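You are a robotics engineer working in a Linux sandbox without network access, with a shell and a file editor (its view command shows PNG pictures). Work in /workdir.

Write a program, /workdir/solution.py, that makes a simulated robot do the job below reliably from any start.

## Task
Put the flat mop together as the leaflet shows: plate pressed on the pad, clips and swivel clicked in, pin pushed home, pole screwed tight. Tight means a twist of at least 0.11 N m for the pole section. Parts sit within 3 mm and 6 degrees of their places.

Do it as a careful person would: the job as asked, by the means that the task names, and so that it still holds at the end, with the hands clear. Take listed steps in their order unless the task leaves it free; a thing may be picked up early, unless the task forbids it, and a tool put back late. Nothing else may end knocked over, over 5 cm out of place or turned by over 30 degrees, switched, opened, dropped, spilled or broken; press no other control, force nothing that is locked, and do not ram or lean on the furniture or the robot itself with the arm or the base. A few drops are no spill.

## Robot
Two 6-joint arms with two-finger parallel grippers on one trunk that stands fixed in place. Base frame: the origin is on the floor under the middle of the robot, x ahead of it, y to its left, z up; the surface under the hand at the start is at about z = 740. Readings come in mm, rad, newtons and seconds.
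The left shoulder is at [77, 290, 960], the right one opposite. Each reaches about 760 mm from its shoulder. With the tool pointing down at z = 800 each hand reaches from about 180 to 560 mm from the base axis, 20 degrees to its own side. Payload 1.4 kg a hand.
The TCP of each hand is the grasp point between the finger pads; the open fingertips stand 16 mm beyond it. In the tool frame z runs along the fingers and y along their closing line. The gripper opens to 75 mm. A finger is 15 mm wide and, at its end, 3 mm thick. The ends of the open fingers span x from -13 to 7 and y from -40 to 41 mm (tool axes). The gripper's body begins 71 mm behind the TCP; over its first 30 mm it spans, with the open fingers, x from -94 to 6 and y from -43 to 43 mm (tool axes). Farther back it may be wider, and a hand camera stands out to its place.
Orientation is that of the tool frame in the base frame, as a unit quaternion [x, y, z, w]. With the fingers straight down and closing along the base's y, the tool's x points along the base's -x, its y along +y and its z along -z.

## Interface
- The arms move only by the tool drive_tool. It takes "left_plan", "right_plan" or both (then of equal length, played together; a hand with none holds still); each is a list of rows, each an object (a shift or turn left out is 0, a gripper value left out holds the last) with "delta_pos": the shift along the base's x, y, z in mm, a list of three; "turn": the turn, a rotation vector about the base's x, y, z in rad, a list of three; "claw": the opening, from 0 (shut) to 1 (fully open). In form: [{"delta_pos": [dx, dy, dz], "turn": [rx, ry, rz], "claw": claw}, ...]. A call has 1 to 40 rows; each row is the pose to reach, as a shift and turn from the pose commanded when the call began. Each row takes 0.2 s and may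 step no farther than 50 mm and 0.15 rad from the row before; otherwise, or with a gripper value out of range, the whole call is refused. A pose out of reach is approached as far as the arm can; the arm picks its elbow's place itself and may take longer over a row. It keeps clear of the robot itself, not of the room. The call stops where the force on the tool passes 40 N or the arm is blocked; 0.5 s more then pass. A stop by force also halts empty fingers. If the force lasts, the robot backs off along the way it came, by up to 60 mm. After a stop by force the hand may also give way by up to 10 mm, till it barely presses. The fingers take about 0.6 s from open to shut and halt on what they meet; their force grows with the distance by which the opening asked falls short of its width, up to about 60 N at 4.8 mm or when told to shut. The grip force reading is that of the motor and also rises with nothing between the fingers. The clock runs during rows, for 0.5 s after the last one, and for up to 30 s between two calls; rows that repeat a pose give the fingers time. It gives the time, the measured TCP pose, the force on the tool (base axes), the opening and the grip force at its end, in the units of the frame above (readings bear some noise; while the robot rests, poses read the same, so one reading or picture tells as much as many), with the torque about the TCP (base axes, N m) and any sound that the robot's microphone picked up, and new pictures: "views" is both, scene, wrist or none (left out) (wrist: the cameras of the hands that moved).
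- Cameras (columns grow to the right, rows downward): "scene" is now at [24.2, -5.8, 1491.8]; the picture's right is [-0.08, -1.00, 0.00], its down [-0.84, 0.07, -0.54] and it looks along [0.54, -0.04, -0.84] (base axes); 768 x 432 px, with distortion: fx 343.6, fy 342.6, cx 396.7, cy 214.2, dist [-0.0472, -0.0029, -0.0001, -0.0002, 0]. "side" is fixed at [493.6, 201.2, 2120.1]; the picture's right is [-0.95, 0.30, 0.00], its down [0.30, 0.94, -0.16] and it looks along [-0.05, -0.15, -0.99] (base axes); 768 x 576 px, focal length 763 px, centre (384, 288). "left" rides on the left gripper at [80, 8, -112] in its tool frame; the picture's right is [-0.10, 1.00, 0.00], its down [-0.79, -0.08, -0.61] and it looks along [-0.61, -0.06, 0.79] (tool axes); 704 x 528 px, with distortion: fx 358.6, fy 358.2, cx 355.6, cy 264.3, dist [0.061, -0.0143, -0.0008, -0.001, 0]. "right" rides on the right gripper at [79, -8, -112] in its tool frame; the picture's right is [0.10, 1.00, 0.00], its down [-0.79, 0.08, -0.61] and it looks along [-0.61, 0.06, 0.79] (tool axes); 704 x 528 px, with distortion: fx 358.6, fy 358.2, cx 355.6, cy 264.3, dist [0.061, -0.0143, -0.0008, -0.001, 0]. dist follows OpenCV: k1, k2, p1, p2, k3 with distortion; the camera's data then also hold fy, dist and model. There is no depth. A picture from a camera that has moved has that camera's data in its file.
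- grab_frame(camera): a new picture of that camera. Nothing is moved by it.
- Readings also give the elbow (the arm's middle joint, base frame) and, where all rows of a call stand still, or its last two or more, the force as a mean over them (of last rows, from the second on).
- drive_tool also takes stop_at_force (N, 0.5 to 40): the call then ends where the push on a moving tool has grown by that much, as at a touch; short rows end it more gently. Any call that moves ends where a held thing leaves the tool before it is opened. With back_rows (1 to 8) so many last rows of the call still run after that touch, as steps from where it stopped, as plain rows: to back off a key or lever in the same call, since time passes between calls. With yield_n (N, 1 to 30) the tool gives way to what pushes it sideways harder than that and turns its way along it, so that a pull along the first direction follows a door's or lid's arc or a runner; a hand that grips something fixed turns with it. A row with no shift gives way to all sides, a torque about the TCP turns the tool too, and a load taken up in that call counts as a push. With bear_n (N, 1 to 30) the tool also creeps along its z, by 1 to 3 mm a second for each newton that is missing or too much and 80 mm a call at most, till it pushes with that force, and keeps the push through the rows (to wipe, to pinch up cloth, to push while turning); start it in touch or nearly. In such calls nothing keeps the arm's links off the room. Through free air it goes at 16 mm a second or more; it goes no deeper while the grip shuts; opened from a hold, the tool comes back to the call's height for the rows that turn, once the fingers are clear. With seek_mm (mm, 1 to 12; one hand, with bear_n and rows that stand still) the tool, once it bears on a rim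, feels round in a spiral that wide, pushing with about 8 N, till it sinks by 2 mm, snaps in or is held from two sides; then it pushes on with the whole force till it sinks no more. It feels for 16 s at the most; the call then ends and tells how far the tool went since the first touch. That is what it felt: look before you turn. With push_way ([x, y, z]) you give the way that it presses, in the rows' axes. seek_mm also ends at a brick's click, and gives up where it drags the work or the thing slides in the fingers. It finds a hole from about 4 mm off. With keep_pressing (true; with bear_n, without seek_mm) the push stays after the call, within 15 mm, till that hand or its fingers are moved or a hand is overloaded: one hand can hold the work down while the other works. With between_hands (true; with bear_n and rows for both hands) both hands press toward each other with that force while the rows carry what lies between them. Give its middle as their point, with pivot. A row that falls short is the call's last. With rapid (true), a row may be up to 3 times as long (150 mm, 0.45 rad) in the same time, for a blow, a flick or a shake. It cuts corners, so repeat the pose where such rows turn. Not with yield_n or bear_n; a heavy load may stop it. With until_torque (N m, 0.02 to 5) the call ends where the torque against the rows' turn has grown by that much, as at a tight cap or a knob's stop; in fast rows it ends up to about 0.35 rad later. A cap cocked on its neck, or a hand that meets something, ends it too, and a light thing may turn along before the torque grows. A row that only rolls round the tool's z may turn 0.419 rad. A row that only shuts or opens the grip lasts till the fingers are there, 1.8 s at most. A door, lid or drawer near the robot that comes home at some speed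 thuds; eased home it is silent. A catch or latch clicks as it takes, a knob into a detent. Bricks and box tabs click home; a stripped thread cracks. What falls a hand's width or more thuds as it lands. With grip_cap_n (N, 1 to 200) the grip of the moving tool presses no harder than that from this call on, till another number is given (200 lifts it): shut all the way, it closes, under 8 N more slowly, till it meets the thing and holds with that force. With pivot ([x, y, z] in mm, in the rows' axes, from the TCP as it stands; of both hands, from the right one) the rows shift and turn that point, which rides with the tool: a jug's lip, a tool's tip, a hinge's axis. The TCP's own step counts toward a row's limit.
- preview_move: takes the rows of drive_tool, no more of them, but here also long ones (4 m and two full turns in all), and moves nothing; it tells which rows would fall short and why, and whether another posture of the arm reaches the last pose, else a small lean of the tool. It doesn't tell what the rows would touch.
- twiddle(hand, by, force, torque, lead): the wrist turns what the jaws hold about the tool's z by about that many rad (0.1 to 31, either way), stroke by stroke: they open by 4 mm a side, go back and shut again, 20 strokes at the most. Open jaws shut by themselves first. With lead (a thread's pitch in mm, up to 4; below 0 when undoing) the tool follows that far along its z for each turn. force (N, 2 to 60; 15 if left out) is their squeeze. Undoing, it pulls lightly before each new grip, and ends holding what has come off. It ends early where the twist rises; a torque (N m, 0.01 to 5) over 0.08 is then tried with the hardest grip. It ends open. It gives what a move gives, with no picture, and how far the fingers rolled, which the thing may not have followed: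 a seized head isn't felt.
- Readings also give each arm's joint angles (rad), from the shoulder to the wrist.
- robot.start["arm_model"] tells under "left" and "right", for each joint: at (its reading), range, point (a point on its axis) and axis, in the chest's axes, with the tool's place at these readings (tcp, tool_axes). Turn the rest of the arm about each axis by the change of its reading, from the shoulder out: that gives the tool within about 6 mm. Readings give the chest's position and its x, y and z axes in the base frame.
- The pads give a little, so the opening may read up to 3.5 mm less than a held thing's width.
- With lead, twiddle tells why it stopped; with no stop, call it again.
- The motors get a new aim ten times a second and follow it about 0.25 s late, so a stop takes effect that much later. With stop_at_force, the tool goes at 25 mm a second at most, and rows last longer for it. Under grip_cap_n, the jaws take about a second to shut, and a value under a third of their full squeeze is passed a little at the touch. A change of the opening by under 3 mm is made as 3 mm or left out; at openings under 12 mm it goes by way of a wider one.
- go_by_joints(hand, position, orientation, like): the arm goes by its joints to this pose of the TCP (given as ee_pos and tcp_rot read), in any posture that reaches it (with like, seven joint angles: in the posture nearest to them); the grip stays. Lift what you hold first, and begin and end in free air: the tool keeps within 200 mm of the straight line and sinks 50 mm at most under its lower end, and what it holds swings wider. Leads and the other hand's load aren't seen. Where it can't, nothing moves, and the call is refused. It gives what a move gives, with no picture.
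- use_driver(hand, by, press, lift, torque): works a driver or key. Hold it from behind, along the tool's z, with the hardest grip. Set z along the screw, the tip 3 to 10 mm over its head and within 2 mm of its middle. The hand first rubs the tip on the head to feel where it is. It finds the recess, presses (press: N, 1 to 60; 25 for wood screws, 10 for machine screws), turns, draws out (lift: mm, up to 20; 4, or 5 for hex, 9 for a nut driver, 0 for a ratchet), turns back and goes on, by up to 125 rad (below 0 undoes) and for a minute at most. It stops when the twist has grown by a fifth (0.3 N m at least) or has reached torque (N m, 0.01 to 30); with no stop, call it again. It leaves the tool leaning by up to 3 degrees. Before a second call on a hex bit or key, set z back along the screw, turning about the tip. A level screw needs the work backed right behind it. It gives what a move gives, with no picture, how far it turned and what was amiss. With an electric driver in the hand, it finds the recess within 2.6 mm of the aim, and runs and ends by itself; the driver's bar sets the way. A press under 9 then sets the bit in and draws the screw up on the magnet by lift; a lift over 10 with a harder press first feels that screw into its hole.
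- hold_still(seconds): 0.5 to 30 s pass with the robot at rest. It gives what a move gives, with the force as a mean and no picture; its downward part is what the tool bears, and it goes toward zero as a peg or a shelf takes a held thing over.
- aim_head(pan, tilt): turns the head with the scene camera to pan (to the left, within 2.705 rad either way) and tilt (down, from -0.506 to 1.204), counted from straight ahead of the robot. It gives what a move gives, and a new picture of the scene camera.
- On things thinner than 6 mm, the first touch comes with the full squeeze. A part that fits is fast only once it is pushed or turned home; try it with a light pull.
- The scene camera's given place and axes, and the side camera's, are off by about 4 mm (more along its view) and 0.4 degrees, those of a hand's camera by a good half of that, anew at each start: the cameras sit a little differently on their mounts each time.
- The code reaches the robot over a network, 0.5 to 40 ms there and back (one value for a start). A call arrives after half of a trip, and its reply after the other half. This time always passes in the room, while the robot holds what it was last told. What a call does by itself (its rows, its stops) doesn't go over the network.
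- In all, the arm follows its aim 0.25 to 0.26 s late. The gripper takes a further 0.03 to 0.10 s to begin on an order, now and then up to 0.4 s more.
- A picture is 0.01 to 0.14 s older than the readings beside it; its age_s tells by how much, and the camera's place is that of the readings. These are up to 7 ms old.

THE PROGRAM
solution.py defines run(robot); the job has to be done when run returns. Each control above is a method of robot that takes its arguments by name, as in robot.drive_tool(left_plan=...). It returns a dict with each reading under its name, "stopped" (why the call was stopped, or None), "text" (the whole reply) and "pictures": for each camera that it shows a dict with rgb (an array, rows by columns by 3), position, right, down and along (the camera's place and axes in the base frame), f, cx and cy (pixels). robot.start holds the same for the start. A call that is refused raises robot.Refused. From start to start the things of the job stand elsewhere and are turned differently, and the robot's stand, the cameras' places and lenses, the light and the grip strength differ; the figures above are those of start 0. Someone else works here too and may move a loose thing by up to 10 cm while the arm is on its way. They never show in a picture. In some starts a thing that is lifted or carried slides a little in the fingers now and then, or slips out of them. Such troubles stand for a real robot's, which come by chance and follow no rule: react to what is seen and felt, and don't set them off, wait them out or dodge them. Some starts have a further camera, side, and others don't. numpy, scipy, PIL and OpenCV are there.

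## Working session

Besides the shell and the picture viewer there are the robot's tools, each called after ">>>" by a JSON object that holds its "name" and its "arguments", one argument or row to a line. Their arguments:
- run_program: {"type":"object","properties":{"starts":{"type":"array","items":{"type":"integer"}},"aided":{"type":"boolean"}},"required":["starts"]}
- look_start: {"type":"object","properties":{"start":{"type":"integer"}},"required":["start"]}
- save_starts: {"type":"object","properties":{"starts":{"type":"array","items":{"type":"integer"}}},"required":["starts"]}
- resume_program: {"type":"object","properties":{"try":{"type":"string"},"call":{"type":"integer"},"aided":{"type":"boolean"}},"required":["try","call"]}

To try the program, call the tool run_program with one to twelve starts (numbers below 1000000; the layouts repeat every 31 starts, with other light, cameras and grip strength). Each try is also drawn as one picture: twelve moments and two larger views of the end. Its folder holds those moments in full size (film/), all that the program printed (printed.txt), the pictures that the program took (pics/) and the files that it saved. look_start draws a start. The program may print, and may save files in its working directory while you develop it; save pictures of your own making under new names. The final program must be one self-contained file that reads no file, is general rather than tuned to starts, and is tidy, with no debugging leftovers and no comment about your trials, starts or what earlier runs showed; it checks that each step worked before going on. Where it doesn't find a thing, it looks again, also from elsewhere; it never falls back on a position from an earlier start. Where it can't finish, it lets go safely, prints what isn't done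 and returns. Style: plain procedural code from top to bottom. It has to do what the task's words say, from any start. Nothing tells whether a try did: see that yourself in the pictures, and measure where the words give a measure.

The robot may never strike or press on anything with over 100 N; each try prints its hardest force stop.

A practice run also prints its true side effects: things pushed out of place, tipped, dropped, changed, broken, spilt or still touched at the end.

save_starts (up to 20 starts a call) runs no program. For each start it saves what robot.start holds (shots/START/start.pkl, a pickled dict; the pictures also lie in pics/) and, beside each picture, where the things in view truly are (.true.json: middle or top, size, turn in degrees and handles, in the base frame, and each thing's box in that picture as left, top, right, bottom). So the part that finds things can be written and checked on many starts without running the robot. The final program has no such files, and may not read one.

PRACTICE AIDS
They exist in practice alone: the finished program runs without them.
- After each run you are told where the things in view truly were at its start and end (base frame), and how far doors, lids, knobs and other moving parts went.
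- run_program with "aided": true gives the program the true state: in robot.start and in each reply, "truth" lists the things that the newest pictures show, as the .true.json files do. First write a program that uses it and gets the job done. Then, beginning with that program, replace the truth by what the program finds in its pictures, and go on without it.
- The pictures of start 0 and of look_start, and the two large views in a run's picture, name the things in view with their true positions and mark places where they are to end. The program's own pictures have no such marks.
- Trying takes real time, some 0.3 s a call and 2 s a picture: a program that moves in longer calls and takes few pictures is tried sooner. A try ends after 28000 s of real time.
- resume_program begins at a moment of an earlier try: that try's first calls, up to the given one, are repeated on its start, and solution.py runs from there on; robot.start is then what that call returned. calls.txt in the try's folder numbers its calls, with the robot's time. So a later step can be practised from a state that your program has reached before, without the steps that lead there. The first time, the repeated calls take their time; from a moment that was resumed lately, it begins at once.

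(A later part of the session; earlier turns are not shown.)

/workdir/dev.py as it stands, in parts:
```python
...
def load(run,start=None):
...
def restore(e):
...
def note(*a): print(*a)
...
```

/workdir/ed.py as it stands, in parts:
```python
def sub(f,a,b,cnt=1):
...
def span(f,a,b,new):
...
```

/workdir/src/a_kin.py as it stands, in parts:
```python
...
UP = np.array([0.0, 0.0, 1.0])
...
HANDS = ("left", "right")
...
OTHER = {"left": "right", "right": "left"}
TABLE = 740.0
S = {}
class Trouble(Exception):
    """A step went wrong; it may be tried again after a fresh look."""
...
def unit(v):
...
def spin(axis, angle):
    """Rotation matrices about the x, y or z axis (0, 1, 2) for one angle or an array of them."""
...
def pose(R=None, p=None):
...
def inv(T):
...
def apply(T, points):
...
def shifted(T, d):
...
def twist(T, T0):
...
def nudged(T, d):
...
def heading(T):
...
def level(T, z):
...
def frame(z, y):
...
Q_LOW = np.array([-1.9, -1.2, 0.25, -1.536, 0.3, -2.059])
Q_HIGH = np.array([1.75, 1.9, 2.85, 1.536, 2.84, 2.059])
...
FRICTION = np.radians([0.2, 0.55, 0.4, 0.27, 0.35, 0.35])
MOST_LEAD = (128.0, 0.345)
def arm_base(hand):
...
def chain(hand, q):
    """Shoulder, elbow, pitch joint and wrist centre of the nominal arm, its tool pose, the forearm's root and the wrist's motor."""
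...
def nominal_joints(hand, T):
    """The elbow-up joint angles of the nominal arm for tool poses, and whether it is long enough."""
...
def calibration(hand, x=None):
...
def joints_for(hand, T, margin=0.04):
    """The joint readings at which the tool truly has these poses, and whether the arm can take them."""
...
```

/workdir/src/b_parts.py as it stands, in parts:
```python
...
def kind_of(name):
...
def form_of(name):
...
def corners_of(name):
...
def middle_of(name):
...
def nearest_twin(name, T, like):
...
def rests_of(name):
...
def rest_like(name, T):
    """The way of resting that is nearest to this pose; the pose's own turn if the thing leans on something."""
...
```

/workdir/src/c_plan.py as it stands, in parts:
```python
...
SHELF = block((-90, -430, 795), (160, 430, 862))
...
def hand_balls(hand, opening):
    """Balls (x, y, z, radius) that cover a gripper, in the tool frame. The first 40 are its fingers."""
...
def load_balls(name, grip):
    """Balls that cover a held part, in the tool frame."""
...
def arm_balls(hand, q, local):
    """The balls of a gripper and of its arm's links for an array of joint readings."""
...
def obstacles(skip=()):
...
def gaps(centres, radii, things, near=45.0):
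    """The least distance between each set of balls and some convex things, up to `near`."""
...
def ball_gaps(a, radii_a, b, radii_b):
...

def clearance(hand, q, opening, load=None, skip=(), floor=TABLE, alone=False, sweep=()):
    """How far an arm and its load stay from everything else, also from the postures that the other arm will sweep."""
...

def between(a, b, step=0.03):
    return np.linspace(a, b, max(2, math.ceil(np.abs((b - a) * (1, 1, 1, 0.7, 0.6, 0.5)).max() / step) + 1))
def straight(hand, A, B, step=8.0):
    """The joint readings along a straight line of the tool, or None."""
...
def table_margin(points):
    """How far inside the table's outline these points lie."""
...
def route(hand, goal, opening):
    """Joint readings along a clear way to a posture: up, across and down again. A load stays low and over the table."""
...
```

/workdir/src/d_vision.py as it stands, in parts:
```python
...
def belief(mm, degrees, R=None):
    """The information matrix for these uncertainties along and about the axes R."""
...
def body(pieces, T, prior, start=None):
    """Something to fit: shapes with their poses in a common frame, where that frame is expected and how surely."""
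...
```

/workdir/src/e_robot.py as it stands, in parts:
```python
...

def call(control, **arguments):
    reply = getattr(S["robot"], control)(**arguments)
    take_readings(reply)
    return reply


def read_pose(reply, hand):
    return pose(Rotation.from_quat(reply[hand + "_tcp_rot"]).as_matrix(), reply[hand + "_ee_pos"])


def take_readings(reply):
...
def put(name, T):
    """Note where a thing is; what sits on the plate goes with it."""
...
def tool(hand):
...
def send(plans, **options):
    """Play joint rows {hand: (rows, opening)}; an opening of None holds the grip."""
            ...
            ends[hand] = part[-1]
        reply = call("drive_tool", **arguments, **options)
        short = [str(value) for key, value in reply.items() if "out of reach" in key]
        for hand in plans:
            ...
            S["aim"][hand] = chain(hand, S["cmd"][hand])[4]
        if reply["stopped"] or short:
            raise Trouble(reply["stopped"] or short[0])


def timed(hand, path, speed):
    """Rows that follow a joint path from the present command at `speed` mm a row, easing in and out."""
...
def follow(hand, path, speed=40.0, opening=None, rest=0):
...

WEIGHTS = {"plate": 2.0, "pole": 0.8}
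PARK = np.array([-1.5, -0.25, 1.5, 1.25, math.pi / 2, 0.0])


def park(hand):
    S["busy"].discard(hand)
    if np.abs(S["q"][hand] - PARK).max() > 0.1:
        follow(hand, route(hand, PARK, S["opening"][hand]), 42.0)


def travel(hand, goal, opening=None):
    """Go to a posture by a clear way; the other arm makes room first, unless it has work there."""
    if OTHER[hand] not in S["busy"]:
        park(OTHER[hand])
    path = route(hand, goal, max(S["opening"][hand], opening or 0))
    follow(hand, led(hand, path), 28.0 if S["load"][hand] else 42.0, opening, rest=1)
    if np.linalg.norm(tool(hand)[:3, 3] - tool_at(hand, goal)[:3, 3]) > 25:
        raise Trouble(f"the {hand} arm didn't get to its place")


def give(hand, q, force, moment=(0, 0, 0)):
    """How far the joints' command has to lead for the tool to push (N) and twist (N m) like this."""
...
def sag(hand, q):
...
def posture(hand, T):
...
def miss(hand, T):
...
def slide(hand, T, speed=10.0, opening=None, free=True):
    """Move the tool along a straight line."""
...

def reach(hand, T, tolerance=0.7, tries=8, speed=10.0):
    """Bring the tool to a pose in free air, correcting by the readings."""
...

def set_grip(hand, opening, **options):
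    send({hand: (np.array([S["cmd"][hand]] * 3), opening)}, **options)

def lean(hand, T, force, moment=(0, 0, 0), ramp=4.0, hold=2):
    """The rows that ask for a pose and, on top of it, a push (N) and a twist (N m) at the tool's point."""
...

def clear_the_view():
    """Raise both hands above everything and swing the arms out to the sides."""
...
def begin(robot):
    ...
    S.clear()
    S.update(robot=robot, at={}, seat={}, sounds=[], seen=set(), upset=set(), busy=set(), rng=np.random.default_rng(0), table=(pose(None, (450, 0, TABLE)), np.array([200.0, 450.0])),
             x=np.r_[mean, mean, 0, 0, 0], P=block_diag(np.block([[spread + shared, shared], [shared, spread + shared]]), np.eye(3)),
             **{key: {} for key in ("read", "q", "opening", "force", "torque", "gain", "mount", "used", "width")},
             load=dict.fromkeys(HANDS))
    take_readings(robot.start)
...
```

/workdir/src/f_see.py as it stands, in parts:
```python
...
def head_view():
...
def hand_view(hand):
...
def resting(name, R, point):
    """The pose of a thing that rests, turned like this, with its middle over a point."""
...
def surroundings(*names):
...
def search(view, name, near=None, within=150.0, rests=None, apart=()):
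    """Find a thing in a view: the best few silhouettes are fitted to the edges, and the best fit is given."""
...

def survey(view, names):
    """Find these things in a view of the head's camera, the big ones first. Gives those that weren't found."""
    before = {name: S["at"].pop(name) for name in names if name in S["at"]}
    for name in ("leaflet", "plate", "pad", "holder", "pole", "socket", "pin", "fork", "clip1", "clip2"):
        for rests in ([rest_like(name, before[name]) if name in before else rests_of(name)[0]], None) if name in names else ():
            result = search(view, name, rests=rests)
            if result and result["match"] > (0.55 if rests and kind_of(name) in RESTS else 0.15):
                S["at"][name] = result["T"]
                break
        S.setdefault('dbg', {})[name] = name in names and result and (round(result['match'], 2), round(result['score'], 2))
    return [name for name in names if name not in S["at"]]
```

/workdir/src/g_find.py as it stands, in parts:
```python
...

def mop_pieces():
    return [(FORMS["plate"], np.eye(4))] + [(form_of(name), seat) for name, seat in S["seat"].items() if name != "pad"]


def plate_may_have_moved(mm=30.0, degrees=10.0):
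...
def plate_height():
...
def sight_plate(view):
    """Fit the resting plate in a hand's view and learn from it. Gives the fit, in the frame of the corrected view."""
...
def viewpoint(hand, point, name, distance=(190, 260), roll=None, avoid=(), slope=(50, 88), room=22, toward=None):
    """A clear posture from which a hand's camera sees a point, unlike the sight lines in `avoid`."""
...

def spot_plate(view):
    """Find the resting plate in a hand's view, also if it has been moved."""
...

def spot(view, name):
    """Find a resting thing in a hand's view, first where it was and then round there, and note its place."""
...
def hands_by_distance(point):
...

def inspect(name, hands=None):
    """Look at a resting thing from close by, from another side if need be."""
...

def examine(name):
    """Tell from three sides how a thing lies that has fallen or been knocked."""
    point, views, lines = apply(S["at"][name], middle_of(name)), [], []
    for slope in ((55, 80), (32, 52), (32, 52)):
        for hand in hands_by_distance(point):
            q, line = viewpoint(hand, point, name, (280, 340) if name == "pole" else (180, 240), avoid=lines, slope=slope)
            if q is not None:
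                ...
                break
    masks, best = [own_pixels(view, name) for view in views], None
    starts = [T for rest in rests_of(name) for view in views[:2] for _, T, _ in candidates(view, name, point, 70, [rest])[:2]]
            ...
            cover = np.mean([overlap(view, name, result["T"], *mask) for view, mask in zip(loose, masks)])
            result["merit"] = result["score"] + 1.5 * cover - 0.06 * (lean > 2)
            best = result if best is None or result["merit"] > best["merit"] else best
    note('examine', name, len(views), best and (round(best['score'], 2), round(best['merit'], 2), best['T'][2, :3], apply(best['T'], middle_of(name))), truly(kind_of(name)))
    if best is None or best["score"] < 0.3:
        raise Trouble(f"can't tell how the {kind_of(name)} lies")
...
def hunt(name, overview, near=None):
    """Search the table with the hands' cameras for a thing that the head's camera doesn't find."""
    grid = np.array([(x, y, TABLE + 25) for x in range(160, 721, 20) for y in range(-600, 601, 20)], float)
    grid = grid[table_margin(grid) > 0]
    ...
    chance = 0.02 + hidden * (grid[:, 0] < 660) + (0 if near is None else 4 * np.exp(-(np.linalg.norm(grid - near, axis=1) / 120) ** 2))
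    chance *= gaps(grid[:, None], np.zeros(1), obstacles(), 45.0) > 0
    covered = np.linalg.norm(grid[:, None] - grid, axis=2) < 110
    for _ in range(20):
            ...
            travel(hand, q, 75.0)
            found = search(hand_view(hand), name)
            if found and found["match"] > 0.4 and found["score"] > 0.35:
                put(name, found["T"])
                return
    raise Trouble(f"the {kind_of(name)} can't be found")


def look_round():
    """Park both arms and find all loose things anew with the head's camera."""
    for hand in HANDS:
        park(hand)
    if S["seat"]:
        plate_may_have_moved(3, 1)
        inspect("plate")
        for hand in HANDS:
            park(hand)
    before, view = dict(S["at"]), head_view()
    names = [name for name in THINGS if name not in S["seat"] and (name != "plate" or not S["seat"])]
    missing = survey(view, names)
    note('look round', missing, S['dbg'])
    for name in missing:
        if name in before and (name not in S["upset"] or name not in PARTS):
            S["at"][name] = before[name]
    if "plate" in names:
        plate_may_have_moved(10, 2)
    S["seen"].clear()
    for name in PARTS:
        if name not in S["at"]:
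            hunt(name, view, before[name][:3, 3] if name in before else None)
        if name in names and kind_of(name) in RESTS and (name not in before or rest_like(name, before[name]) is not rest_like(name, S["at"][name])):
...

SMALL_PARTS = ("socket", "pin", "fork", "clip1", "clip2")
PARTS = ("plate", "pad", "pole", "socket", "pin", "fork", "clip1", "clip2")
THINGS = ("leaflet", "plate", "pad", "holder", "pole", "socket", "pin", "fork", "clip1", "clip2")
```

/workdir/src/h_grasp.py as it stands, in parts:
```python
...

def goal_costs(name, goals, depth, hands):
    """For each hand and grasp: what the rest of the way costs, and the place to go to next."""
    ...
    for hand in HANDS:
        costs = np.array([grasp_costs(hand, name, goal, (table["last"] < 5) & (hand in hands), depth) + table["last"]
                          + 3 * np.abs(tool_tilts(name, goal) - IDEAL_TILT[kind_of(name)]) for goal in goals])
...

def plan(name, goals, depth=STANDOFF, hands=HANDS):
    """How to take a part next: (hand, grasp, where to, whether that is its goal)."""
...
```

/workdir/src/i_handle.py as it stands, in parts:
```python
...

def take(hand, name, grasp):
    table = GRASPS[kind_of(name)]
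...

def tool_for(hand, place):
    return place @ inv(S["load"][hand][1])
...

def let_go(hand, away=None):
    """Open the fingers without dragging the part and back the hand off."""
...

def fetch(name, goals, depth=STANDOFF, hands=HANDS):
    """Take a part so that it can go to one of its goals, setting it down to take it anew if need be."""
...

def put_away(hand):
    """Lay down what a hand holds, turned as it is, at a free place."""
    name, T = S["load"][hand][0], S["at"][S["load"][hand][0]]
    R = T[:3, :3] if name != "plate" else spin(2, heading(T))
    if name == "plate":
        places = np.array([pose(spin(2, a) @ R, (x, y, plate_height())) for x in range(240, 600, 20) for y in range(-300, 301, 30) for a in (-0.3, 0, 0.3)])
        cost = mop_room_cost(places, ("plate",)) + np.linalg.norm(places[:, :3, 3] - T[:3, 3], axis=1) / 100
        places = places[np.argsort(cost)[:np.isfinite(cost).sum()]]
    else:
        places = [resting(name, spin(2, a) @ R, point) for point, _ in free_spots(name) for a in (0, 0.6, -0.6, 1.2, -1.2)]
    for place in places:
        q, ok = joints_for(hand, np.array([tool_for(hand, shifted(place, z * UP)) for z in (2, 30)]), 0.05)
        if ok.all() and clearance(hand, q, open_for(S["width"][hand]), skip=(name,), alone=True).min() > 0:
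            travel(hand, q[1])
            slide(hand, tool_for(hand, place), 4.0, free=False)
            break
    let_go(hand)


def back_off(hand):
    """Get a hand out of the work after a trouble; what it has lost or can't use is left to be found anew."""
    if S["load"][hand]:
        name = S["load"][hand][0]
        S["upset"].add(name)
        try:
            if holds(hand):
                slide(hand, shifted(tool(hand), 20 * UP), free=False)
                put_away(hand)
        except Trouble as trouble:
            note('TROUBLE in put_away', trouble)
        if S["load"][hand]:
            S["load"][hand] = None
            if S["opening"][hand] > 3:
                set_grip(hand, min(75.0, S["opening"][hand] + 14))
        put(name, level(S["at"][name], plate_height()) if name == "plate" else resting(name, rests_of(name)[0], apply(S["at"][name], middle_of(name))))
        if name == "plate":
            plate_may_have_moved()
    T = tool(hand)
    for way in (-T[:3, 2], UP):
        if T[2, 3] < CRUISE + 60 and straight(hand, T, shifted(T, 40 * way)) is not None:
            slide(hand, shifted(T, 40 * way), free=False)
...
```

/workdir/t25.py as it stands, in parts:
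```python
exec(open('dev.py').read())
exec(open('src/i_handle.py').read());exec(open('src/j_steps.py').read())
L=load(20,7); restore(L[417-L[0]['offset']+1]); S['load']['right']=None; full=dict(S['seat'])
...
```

```bash
cd /workdir; grep -h "cap \|\] at " runs/026_start12/printed.txt | cut -c1-150 | head -12; grep -h "REPLY preview" runs/033_start0/printed.txt | cut -c1-330 | head -4; grep -h "stroke" runs/030_start12/printed.txt | sed 's/  */ /g' | cut -c1-170 | tail -14
cat > t30.py <<'E'
exec(open('dev.py').read())
for st in (0,7,12,13):
    L=load(26,st)
    for i,e in enumerate(L):
        if e['call']=='drive_tool' and 'left_plan' in e['kw'] and 'right_plan' in e['kw'] and i>10:
            restore(e)
            q={}
            for h in HANDS:
                r=e['kw'][h+'_plan'][-1]
                q[h]=nominal_joints(h,nudged(S['aim'][h],np.r_[r['delta_pos'],r['turn']]))[0]
            def gap(q):
                a,ra=arm_balls('left',q['left'][None],hand_balls('left',S['opening']['left'])); b,rb=arm_balls('right',q['right'][None],hand_balls('right',S['opening']['right']))
                return ball_gaps(a,ra,b[0],rb)[0]
            print(st,i,round(gap(q)),round(gap(S['q'])),[k for k in e if 'reach' in k], end=' | ')
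    print()
E
python3 t30.py 2>&1 | cut -c1-700
```

```text
[41 t=90] at grasp [ 0.66 -0.05 -0.07  0.13 -0.51 -0.19]
[60 t=116] at grasp [-0.43 -0.6  -0.12 -0.07  0.05  0.08]
[105 t=172] at grasp [-0.94 -0.65 -1.76 -0.07  0.32 -0.18]
[157 t=229] at grasp [ 1.91 -0.74  0.15 -0.   -0.29  0.  ]
[230 t=308] at grasp [ 0.45  0.62  0.86  0.03 -0.04  0.24]
[247 t=332] at grasp [-0.14 -0.4   1.17  0.15 -0.07 -0.1 ]
[299 t=392] at grasp [-0.6  -0.13 -0.68 -0.17  0.07  0.09]
[351 t=457] at grasp [ 0.49  0.49  0.89 -0.1   0.03 -0.11]
[424 t=541] at [-1.73 -0.17 -1.66  0.11  0.37  0.01] <plate [398.0, 20.0, 761.0] -109.0 0> <socket [397.0, 20.0, 819.0] 71.0 2> <pin [378.0, 27.0, 790
[426 t=547] cap 10 58.4 [] <plate [395.0, 21.0, 761.0] -108.0 1> <socket [394.0, 21.0, 819.0] 72.0 1> <pin [376.0, 27.0, 791.0] -109.0 1>
[428 t=548] cap 15 57.0 [] <plate [395.0, 21.0, 761.0] -108.0 2> <socket [394.0, 21.0, 819.0] 72.0 2> <pin [377.0, 26.0, 791.0] -109.0 1>
[430 t=550] cap 20 53.2 [] <plate [394.0, 21.0, 761.0] -107.0 2> <socket [393.0, 21.0, 819.0] 73.0 2> <pin [379.0, 26.0, 791.0] -109.0 1>
[497 t=630] stroke 0 24 [-0.3 -1.8 1.6] [0. 0.02 0.02] [] [ 0.1 0.3 -0.5 0.4 0.2 0.6] <plate [390.0, 23.0, 761.0] -108.0 0> <socket [390.0, 23.0, 819.0] 71.0 1> <section 
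[508 t=649] stroke 1 25 [-0.6 -2.4 0.6] [-0.01 0. 0.02] [] [ 0. 0.7 -1.5 1. -0.1 0.5] <plate [390.0, 23.0, 761.0] -108.0 0> <socket [390.0, 23.0, 819.0] 71.0 0> <section 
[520 t=669] stroke 2 25 [0.7 0.1 2.6] [-0.04 -0.05 0.02] [] [ 0.2 -0. -0.4 0.4 -0.1 0.6] <plate [390.0, 23.0, 761.0] -108.0 0> <socket [390.0, 23.0, 819.0] 70.0 1> <secti
[531 t=688] stroke 3 25 [-0.1 -2.7 0.5] [-0.04 -0.09 0.03] [] [ 0.2 0.6 -1.4 1. -0.2 0.6] <plate [390.0, 23.0, 761.0] -108.0 0> <socket [390.0, 23.0, 819.0] 71.0 1> <sect
[543 t=708] stroke 4 25 [-0.4 -1.4 0.7] [-0.04 -0.06 0.07] [] [ 0.1 0.8 -1.8 0.9 -0.4 0.5] <plate [390.0, 23.0, 761.0] -108.0 0> <socket [390.0, 23.0, 819.0] 70.0 1> <sec
[554 t=727] stroke 5 25 [ 0.7 -2.9 0. ] [-0.02 -0.12 0.06] [] [ 0.2 -0.2 -0.1 0.2 -0.1 -0.2] <plate [390.0, 23.0, 761.0] -108.0 0> <socket [390.0, 23.0, 819.0] 70.0 0> <s
[564 t=745] stroke 6 25 [ 0. -3.3 1.3] [-0.06 -0.15 0.05] [] [ 0.1 0.4 -1.2 1. -0.6 0.2] <plate [390.0, 23.0, 761.0] -108.0 0> <socket [389.0, 23.0, 819.0] 71.0 1> <secti
[573 t=759] stroke 7 9 [0.8 0. 4. ] [-0.04 0.04 0.03] [] [ 0. 0.3 -0.7 0.3 0. 0.2] <plate [390.0, 23.0, 761.0] -108.0 0> <socket [389.0, 23.0, 819.0] 70.0 1> <section [38
[575 t=762] stroke 7 8 [-0.8 -2.3 1.2] [-0.02 -0.11 0.06] [] [ 0.1 0. -0.4 0.1 -0.2 0.4] <plate [390.0, 23.0, 761.0] -108.0 0> <socket [389.0, 23.0, 819.0] 70.0 1> <secti
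[577 t=764] stroke 7 8 [-0.9 -2.2 -0.7] [ 0.03 -0.06 0.04] [] [ 0.1 -0.4 0.1 -0.4 -0.4 -0.3] <plate [390.0, 23.0, 761.0] -108.0 0> <socket [389.0, 23.0, 819.0] 70.0 1> <s
[589 t=781] stroke 8 8 [1.1 0.6 3.2] [0.04 0.01 0.05] [] [ 0.1 0.1 -0.3 0.1 0.2 0.1] <plate [390.0, 23.0, 761.0] -108.0 0> <socket [389.0, 23.0, 819.0] 70.0 1> <section [
[591 t=784] stroke 8 8 [ 0.2 -0.4 1.5] [ 0. -0.06 0.17] [] [ 0.1 0.2 -0.6 0.4 0.4 0.9] <plate [389.0, 23.0, 761.0] -108.0 1> <socket [388.0, 24.0, 819.0] 69.0 1> <section
[593 t=787] stroke 8 8 [-0.1 -1.7 2.4] [-0.06 -0.06 0.43] [] [-0.1 0.2 -0.6 0.4 0.2 1.4] <plate [411.0, 10.0, 762.0] -143.0 6> <socket [406.0, 14.0, 819.0] 33.0 7> <secti
0 595 37 53 [] | 0 598 34 53 [] | 0 601 31 54 ['left hand out of reach, approached as far as the arm can'] | 
7 398 44 57 [] | 7 401 40 56 [] | 7 404 38 55 [] | 7 407 35 55 [] | 7 410 34 55 [] | 7 413 38 53 [] | 7 416 54 53 [] | 
12 383 47 57 [] | 12 386 43 57 [] | 12 389 37 57 [] | 12 392 32 56 [] | 12 395 29 56 [] | 12 398 27 55 [] | 12 401 23 53 [] | 12 404 50 55 [] | 
13 388 41 55 [] | 13 391 37 56 [] | 13 394 34 56 [] | 13 397 31 55 [] | 13 400 30 55 [] | 13 403 30 57 ['left hand out of reach, approached as far as the arm can'] | 
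```

```bash
cd /workdir; cp -r src src_bak1; cat > ed1.py <<'E'
from ed import *
f='src/e_robot.py'
span(f,'def call(control','def read_pose','''def call(control, **arguments):
    try:
        reply = getattr(S["robot"], control)(**arguments)
    except S["robot"].Refused as refusal:
        raise Trouble(f"a move was refused ({refusal})") from None
    take_readings(reply)
    return reply


''')
sub(f,'''        reply = call("drive_tool", **arguments, **options)
''','''        if len(S["busy"]) > 1 and any("would fall short" in key for key in call("preview_move", **arguments)):
            raise Trouble("the arms would be in each other's way")
        reply = call("drive_tool", **arguments, **options)
''')
sub(f,'''        if reply["stopped"] or short:
            raise Trouble''','''        if reply["stopped"] or short:
            S["adrift"].update(plans)
            raise Trouble''')
span(f,'WEIGHTS = ','def travel','''WEIGHTS = {"plate": 2.0, "pole": 0.8}
PARK = np.array([-1.5, -0.25, 1.5, 1.25, math.pi / 2, 0.0])
RUN_UP = 18.0


def park(hand):
    """Take an arm out to its side. If one of its moves was cut short, its command is set afresh there."""
    S["busy"].discard(hand)
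    if np.abs(S["q"][hand] - PARK).max() > 0.1:
        follow(hand, route(hand, PARK, S["opening"][hand]), 42.0)
    if hand in S["adrift"]:
        S["adrift"].discard(hand)
        T = chain(hand, PARK)[4]
        call("go_by_joints", hand=hand, position=T[:3, 3].tolist(), orientation=Rotation.from_matrix(T[:3, :3]).as_quat().tolist(),
             like=np.insert(PARK, 2, 0.0).tolist())
        S["cmd"][hand], S["aim"][hand] = PARK, T


''')
span(f,'def reach(hand','def set_grip','''def come_in(hand, T, way, beyond=0.0, bias=0.0, start=-RUN_UP):
    """Draw back from a pose and run up to it in one even stroke, so that every joint arrives sliding.

    Gives what the joints lack at the end; that is the bias for the next stroke.
    """
    z = np.r_[start, np.arange(start, beyond - 0.5, 2.0), beyond, beyond][:, None]
    q, ok = joints_for(hand, shifted(T, z * way), 0.0)
    if not ok.all():
        raise Trouble(f"out of the {hand} arm's reach")
    slope = (posture(hand, T) - posture(hand, shifted(T, -6 * way))) / 6
    wind_up = np.maximum(0, 1.8 * FRICTION - 12 * np.abs(slope)) * np.clip((z + 6) / 12, -1, 0)
    rows = q + sag(hand, q[-1]) + bias + np.sign(slope) * (FRICTION * np.clip((z + 15) / 3, -1, 1) + wind_up)
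    send({hand: (np.vstack([timed(hand, rows[:1], 9.0), rows[1:]]), None)})
    if not beyond and miss(hand, T) > 14:
        raise Trouble(f"something is in the {hand} hand's way")
    return q[-1] - S["q"][hand]


''')
span(f,'def lean(hand','def clear_the_view','''def leaning(hand, T, force, moment=(0, 0, 0)):
    """The command that asks for a pose and, on top of it, a push (N) and a twist (N m) at the tool's point."""
    q = posture(hand, T)
    lead = give(hand, q, force, moment)
    d = twist(*chain(hand, np.array([q + lead, q]))[4])
    lead /= max(1, np.linalg.norm(d[:3]) / MOST_LEAD[0], np.linalg.norm(d[3:]) / MOST_LEAD[1])
    return np.clip(q + sag(hand, q) + lead + np.clip(lead, -FRICTION, FRICTION), Q_LOW + 0.005, Q_HIGH - 0.005)


def press(*pushes, ramp=4.0):
    """Build up pushes (hand, pose, force, twist) slowly and hold them. Tells whether the arms could."""
    try:
        plans = {}
        for hand, *push in pushes:
            goal = leaning(hand, *push)
            d = twist(*chain(hand, np.array([goal, S["cmd"][hand]]))[4])
            count = math.ceil(max(1, np.linalg.norm(d[:3]) / (2 * ramp), np.linalg.norm(d[3:]) / (0.015 * ramp)))
            plans[hand] = np.vstack([np.linspace(S["cmd"][hand], goal, count + 1)[1:], goal, goal]), None
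        send(plans)
    except Trouble as trouble:
        note('press failed', trouble)
        return False
    return True


''')
sub(f,'''    S.update(robot=robot, at={}, seat={}, sounds=[], seen=set(), upset=set(), busy=set(), rng=np.random.default_rng(0), table=(pose(None, (450, 0, TABLE)), np.array([200.0, 450.0])),
''','''    S.update(robot=robot, sounds=[], rng=np.random.default_rng(0), table=(pose(None, (450, 0, TABLE)), np.array([200.0, 450.0])),
''')
sub(f,'''             **{key: {} for key in ("read", "q", "opening", "force", "torque", "gain", "mount", "used", "width")},
             load=dict.fromkeys(HANDS))''','''             **{key: {} for key in ("at", "seat", "read", "q", "opening", "force", "torque", "gain", "mount", "used", "width")},
             **{key: set() for key in ("seen", "upset", "busy", "adrift", "done")}, load=dict.fromkeys(HANDS))''')

f='src/c_plan.py'
span(f,'def clearance','def between','''def arm_gaps(hand, centres, radii, theirs):
    """How much room to spare an arm's balls have to the other arm in one posture."""
    other, least = OTHER[hand], np.full(len(centres), 200.0)
    balls, their_radii = arm_balls(other, theirs[None], hand_balls(other, S["opening"][other])[np.r_[0:40:3, 40:83]])
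    close = np.flatnonzero(ball_gaps(centres[:, 76:83], radii[76:83], balls[0], their_radii) < 330)
    least[close] = ball_gaps(centres[close], radii, balls[0], their_radii) - 34
    return least


def clearance(hand, q, opening, load=None, skip=(), floor=TABLE, alone=False):
    """How far an arm and its load stay from everything else, for an array of joint readings."""
    q = np.atleast_2d(q)
    local = hand_balls(hand, opening)
    count = len(local)
    if load is not None:
        local, skip = np.vstack([local, load_balls(*load)]), (*skip, load[0])
    centres, radii = arm_balls(hand, q, local)
    least = np.minimum(gaps(centres[:, :-5], radii[:-5], obstacles(skip)), (centres[..., 2] - radii).min(1) - floor)
    T = chain(hand, q)[4]
    unbent = local[:count, :3] @ T[:, :3, :3].transpose(0, 2, 1) + T[:, None, :3, 3]
    least = np.minimum(least, gaps(unbent, radii[:count] + 10, [(SHELF["planes"], SHELF["points"])]))
    column = arm_base(hand) + calibration(hand)[:3] - np.outer((0, 40, 80), UP)
    own = np.concatenate([centres[:, -5:], np.broadcast_to(column, (len(q), 3, 3))], 1)
    least = np.minimum(least, ball_gaps(centres[:, :len(local)], radii[:len(local)], own, np.r_[radii[-5:], 45, 45, 45]))
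    return least if alone else np.minimum(least, arm_gaps(hand, centres, radii, S["q"][OTHER[hand]]))


''')

f='src/f_see.py'
span(f,'def survey',None,'''def survey(view, names):
    """Find these things in a view of the head's camera, the big ones first. Gives how well each was matched."""
    before, matches = {name: S["at"].pop(name) for name in names if name in S["at"]}, {}
    for name in names:
        for rests in ([rest_like(name, before[name]) if name in before else rests_of(name)[0]], None):
            result = search(view, name, rests=rests, apart=S["seat"] if name == "plate" else ())
            if result and result["match"] > (0.55 if rests and kind_of(name) in RESTS else 0.15):
                S["at"][name], matches[name] = result["T"], result["match"]
                break
    S["overview"] = view
    return matches
''')

f='src/g_find.py'
sub(f,'''def mop_pieces():
    return [(FORMS["plate"], np.eye(4))] + [(form_of(name), seat) for name, seat in S["seat"].items() if name != "pad"]
''','''def mop_pieces(*without):
    return [(FORMS["plate"], np.eye(4))] + [(form_of(name), seat) for name, seat in S["seat"].items() if name not in ("pad", *without)]
''')
span(f,'def spot_plate','def spot(view','''def plate_lies_flat():
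    return abs(S["at"]["plate"][2, 3] - plate_height()) < 4 and S["at"]["plate"][2, 2] > math.cos(0.03)


def leaning_plate(view, T):
    """Fit the plate where it lies on other things."""
    prior = belief((10, 10, 8), (6, 3, 4), T[:3, :3])
    starts = [T] + [nudged(T, S["rng"].multivariate_normal(np.zeros(6), 0.5 * np.linalg.inv(prior))) for _ in range(5)]
    best = max((fit([view], [body(mop_pieces(), T, prior, start)], surroundings("plate", *S["seat"]), (20, 14, 10, 7, 5, 3, 2, 2))[0]
                for start in starts), key=lambda result: result["score"])
    note('leaning plate', round(best['score'], 2), round(best['count']), best['T'][2])
    if best["score"] < 0.55 or best["count"] < 40:
        return None
    put("plate", best["T"])
    return best


def spot_plate(view):
    """Find the resting plate in a hand's view, also if it has been moved or leans on something."""
    before = S["at"]["plate"]
    result = sight_plate(view) if plate_lies_flat() else leaning_plate(view, before)
    if result is not None and result.get("surprise", 0) < 40:
        return result
    found = result or search(view, "plate", before[:3, 3], 200, apart=S["seat"])
    if not found or found.get("match", 1) < 0.25:
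        return None
    T = level(nearest_twin("plate", found["T"], before), plate_height())
    put("plate", T)
    plate_may_have_moved()
    result = sight_plate(view)
    if result is None or result["surprise"] >= 40:
        result = leaning_plate(view, shifted(T, 6 * UP))
    if result is None:
        put("plate", before)
    return result


''')
span(f,'def inspect','def examine','''def close_view(name, point, distance, slope, lines):
    """A hand's view of a point from another side than the sight lines so far, or None."""
    for hand in hands_by_distance(point):
        q, line = viewpoint(hand, point, name, distance, avoid=lines, slope=slope)
        if q is not None:
            travel(hand, q, 75.0)
            lines.append(line)
            return hand_view(hand)
    return None


def glance(name):
    """Look at a resting thing from close by, from another side if need be. Tells whether it is there."""
    lines = []
    for _ in range(3):
        view = close_view(name, apply(S["at"][name], middle_of(name)), (190, 240) if name in SMALL_PARTS else (280, 340),
                          (30, 60) if name in ("socket", "pole") else (50, 85), lines)
        if view and spot(view, name):
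            return True
    return False


def inspect(name):
    """Make sure how a thing lies. If it isn't where it was, the head looks for it, and then the hands do."""
    for stage in range(4):
        if stage == 1:
            look_round()
        elif stage > 1:
            hunt(name)
        if examine(name) if name in S["upset"] and kind_of(name) in RESTS else glance(name):
            S["upset"].discard(name)
            return
        S["upset"].add(name)
    raise Trouble(f"the {kind_of(name)} can't be found")


''')
span(f,'def examine','    masks, best','''def examine(name):
    """Tell from three sides how a thing lies that has fallen or been knocked. Tells whether it is there."""
    point, lines = apply(S["at"][name], middle_of(name)), []
    views = [close_view(name, point, (280, 340) if name == "pole" else (180, 240), slope, lines) for slope in ((55, 80), (32, 52), (32, 52))]
    views = [view for view in views if view]
''')
sub(f,'''            result["merit"] = result["score"] + 1.5 * cover - 0.06 * (lean > 2)
''','''            result.update(cover=cover, merit=result["score"] + 1.5 * cover - 0.06 * (lean > 2))
''')
sub(f,"round(best['merit'], 2)","round(best['cover'], 2)")
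span(f,'    if best is None or best["score"] < 0.3:','    grid = np.array([(x, y, TABLE + 25)','''    if best is None or best["score"] < (0.3 if best["cover"] > 0.3 else 0.55):
        return False
    put(name, best["T"])
    S["seen"].add(name)
    return True


def hunt(name):
    """Search the table with the hands' cameras for a thing that the head's camera doesn't find."""
    overview, near = S["overview"], S["at"][name][:3, 3] if name in S["at"] else None
''')
sub(f,'''    chance *= gaps(grid[:, None], np.zeros(1), obstacles(), 45.0) > 0
''','''    chance *= gaps(grid[:, None], np.zeros(1), obstacles((name,)), 45.0) > 0
''')
sub(f,'''            found = search(hand_view(hand), name)
            if found and found["match"] > 0.4 and found["score"] > 0.35:
                put(name, found["T"])
                return
''','''            found = search(hand_view(hand), name, apart=S["seat"] if name == "plate" else ())
            note('hunt', name, point, found and (round(found['match'], 2), round(found['score'], 2)))
            if found and found["match"] > 0.4 and found["score"] > 0.35:
                put(name, found["T"])
                return
''')
span(f,'def look_round','SMALL_PARTS =','''def look_round():
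    """Park both arms and find the loose things anew with the head's camera; what it doesn't see well keeps its place."""
    for hand in HANDS:
        park(hand)
    before = dict(S["at"])
    names = [name for name in THINGS if name not in S["seat"] and (name != "plate" or not S["seat"] or name in S["upset"])]
    matches = survey(head_view(), names)
    note('look round', {name: round(matches.get(name, 0), 2) for name in names}, S['upset'])
    for name in (name for name in names if name in before):
        T = S["at"].get(name)
        moved = T is not None and np.linalg.norm(apply(T, middle_of(name)) - apply(before[name], middle_of(name))) > 16
        if T is None or not (name in S["upset"] or (moved and matches[name] > 0.5)):
            put(name, before[name])
        elif name == "plate":
            put(name, level(nearest_twin(name, T, before[name]), plate_height()))
            plate_may_have_moved(10, 2)
        elif rest_like(name, before[name]) is not rest_like(name, T):
            S["upset"].add(name)
    S["seen"].clear()


''')

f='src/i_handle.py'
span(f,'def take(','def tool_for','''def approach(hand, name, G, opening):
    """Bring the open fingers to a pose on a thing, looking at it on the way. Tells whether it lay as it had seemed to."""
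    T, bias = S["at"][name] @ G, np.zeros(6)
    travel(hand, posture(hand, shifted(T, -STANDOFF * T[:3, 2])), opening)
    for standoff in (16.0, 0.0):
        result = spot(hand_view(hand), name)
        d = twist(result["T"] @ G, T) if result else np.full(6, np.inf)
        if np.linalg.norm(d[:3]) > 14 or np.linalg.norm(d[3:]) > 0.2:
            S["seen"].discard(name)
            slide(hand, shifted(T, -STANDOFF * T[:3, 2]))
            return False
        put(name, result["T"])
        T = result["T"] @ G
        lowest = apply(T, [(x, y * (opening - SPARE) / 2, 15) for x in (-4.6, 6.6) for y in (-1, 1)])[:, 2].min()
        T = shifted(T, UP * max(0, floor_under(name, result["T"]) + 2.5 - lowest))
        bias += come_in(hand, shifted(T, -standoff * T[:3, 2]), T[:3, 2], 0, bias) / (1.3 if standoff else 2.0)
    if miss(hand, T) > 2.0:
        come_in(hand, T, T[:3, 2], 0, bias)
    note('at grasp', D(twist(tool(hand), T)))
    return True


def take(hand, name, grasp):
    """Pick a part up. Tells whether it lay as it had seemed to."""
    G, width = (GRASPS[kind_of(name)][key][grasp] for key in ("T", "width"))
    if not approach(hand, name, G, open_for(width)):
        return False
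    set_grip(hand, 0.0)
    grip = inv(tool(hand)) @ S["at"][name]
    grip[1, 3] -= (grip @ G)[1, 3]
    S["load"][hand], S["width"][hand] = (name, grip), width
    S["seen"].discard(name)
    check_grip(hand)
    slide(hand, shifted(tool(hand), UP * (36 if name == "pole" else 22)), free=False)
    check_grip(hand)
    look_at_load(hand, hand_view(hand))
    return True


''')
span(f,'def let_go','def fetch','''def let_go(hand):
    """Open the fingers without dragging the part and back the hand off."""
    load, S["load"][hand] = S["load"][hand], None
    if load and load[0] == "plate":
        settle_mop(5, 2)
    set_grip(hand, min(75.0, S["opening"][hand] + 18))
    T = tool(hand)
    slide(hand, shifted(T, -STANDOFF * T[:3, 2]))


def settle_mop(mm=3.0, degrees=0.7):
    put("plate", level(S["at"]["plate"], plate_height()))
    plate_may_have_moved(mm, degrees)


def set_down(hand, place):
    name = S["load"][hand][0]
    carry(hand, shifted(place, 22 * UP))
    come_in(hand, tool_for(hand, place), -UP, 3.0)
    note('set down', name, D(twist(S['at'][name], place)))
    let_go(hand)
    put(name, resting(name, place[:3, :3], apply(S["at"][name], middle_of(name))) if name != "plate" else S["at"][name])
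    S["seen"].add(name)
    if not spot(hand_view(hand), name):
        S["upset"].add(name)
        S["seen"].discard(name)


''')
span(f,'def fetch','def put_away','''def fetch(name, goals, depth=STANDOFF):
    """Take a part so that it can go to one of its goals, setting it down to take it anew if need be."""
    for _ in range(8):
        if name not in S["seen"]:
            inspect(name)
        hand, grasp, place, last = plan(name, goals(), depth)
        note('plan', name, hand, 'final' if last else 'relay', GRASPS[kind_of(name)]['width'][grasp], 'tilts', np.degrees([tool_tilts(name, S['at'][name])[grasp], tool_tilts(name, place)[grasp]]), place[:3, 3])
        if take(hand, name, grasp):
            if last:
                return hand, place
            set_down(hand, place)
    raise Trouble(f"no good grasp on the {kind_of(name)}")


def move_aside(name):
    inspect(name)
    here, good = pick_costs(name)
    cost, hand, grasp, place = cheapest(here, by_relay(name, {}, [np.eye(3)], good))
    if not np.isfinite(cost):
        cost, hand, grasp, place = cheapest(here, by_relay(name, {}, rests_of(name), good))
    if not np.isfinite(cost) or not take(hand, name, grasp):
        raise Trouble(f"the {kind_of(name)} can't be moved aside")
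    set_down(hand, place)


''')
span(f,'def put_away',None,'''def put_away(hand):
    """Lay down what a hand holds at a free place: the pole on its side, other things turned as they are."""
    name, T = S["load"][hand][0], S["at"][S["load"][hand][0]]
    R = T[:3, :3] if name != "plate" else spin(2, heading(T))
    if name == "pole":
        up = unit(np.cross(T[:3, 2], tool(hand)[:3, 1]))
        R = frame(-up * np.sign(up @ tool(hand)[:3, 2]), T[:3, 2]).T @ R
    if name == "plate":
        places = np.array([pose(spin(2, a) @ R, (x, y, plate_height())) for x in range(240, 600, 20) for y in range(-300, 301, 30) for a in (-0.3, 0, 0.3)])
        cost = mop_room_cost(places, ("plate",)) + np.linalg.norm(places[:, :3, 3] - T[:3, 3], axis=1) / 100
        places = places[np.argsort(cost)[:np.isfinite(cost).sum()]]
    else:
        places = [resting(name, spin(2, a) @ R, point) for point, _ in free_spots(name) for a in sorted(np.arange(-3, 3.2, 0.4), key=abs)]
    for place in places:
        q, ok = joints_for(hand, tool_for(hand, shifted(place, np.outer((2, 30), UP))), 0.1)
        if (ok.all() and clearance(hand, q, open_for(S["width"][hand]), skip=(name,), alone=True).min() > 0
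                and clearance(hand, q, 0.0, S["load"][hand], floor=TABLE - 30, alone=True).min() > 8
                and table_margin(apply(place, corners_of(name))).min() > (40 if name == "pole" else 0)):
            travel(hand, q[1])
            slide(hand, tool_for(hand, place), 4.0, free=False)
            return let_go(hand)
    raise Trouble(f"no place to lay the {kind_of(name)} down")


def back_off(hand):
    """Get a hand out of the work after a trouble; what it has lost or can't use is left to be found anew."""
    press((hand, tool(hand), 0 * UP), ramp=8)
    if S["load"][hand]:
        name = S["load"][hand][0]
        S["upset"].add(name)
        if holds(hand):
            slide(hand, shifted(tool(hand), 32 * UP), free=False)
            put_away(hand)
        S["load"][hand] = None
        if name == "plate":
            settle_mop(30, 10)
        else:
            put(name, resting(name, rest_like(name, S["at"][name]), apply(S["at"][name], middle_of(name))))
    set_grip(hand, min(75.0, S["opening"][hand] + 18 * (S["opening"][hand] > 3)), grip_cap_n=200)
    T = tool(hand)
    for way in (-T[:3, 2], UP):
        if np.abs(S["q"][hand] - PARK).max() > 0.1 and straight(hand, T, shifted(T, 40 * way)) is not None:
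            return slide(hand, shifted(T, 40 * way), free=False)
''')

f='src/h_grasp.py'
sub(f,'def goal_costs(name, goals, depth, hands):','def goal_costs(name, goals, depth):')
sub(f,'(table["last"] < 5) & (hand in hands), depth)','table["last"] < 5, depth)')
sub(f,'def plan(name, goals, depth=STANDOFF, hands=HANDS):','def plan(name, goals, depth=STANDOFF):')
sub(f,'goal_costs(name, goals, depth, hands)','goal_costs(name, goals, depth)')
E
python3 ed1.py; sed -n 104,110p src/a_kin.py; grep -n "class Trouble" -A3 src/a_kin.py; python3 - <<'E'
exec(open('/workdir/dev.py').read())
print(len(hand_balls('left',30)))
L=load(33,0)
for e in L:
    if e['call']=='preview_move': print({k:str(v)[:60] for k,v in e.items() if k not in ('S','kw')})
E
```

```text
def frame(z, y):
    z = unit(z)
    x = unit(np.cross(y, z))
    return np.column_stack([x, np.cross(z, x), z])


# ---------------------------------------------------------------- arm kinematics
20:class Trouble(Exception):
21-    """A step went wrong; it may be tried again after a fresh look."""
22-
23-
83Traceback (most recent call last):
  File "/workdir/ed1.py", line 3, in <module>
    span(f,'def call(control','def read_pose','''def call(control, **arguments):
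    ~~~~^^^^^^^^^^^^^^^^^^^^^^^^^^^^^^^^^^^^^^^^^^^^^^^^^^^^^^^^^^^^^^^^^^^^^^^^
        try:
        ^^^^
    ...<6 lines>...
    
    
    ''')
    ^^^^
  File "/workdir/ed.py", line 4, in span
    s=open(f'/workdir/src/{f}.py').read(); i=s.index(a); j=s.index(b,i+1) if b else len(s); open(f'/workdir/src/{f}.py','w').write(s[:i]+new+s[j:])
      ~~~~^^^^^^^^^^^^^^^^^^^^^^^^
FileNotFoundError: [Errno 2] No such file or directory: '/workdir/src/src/e_robot.py.py'
Traceback (most recent call last):
  File "<stdin>", line 3, in <module>
  File "<string>", line 9, in load
FileNotFoundError: [Errno 2] No such file or directory: '/workdir/runs/033_start0/log.pkl'
```

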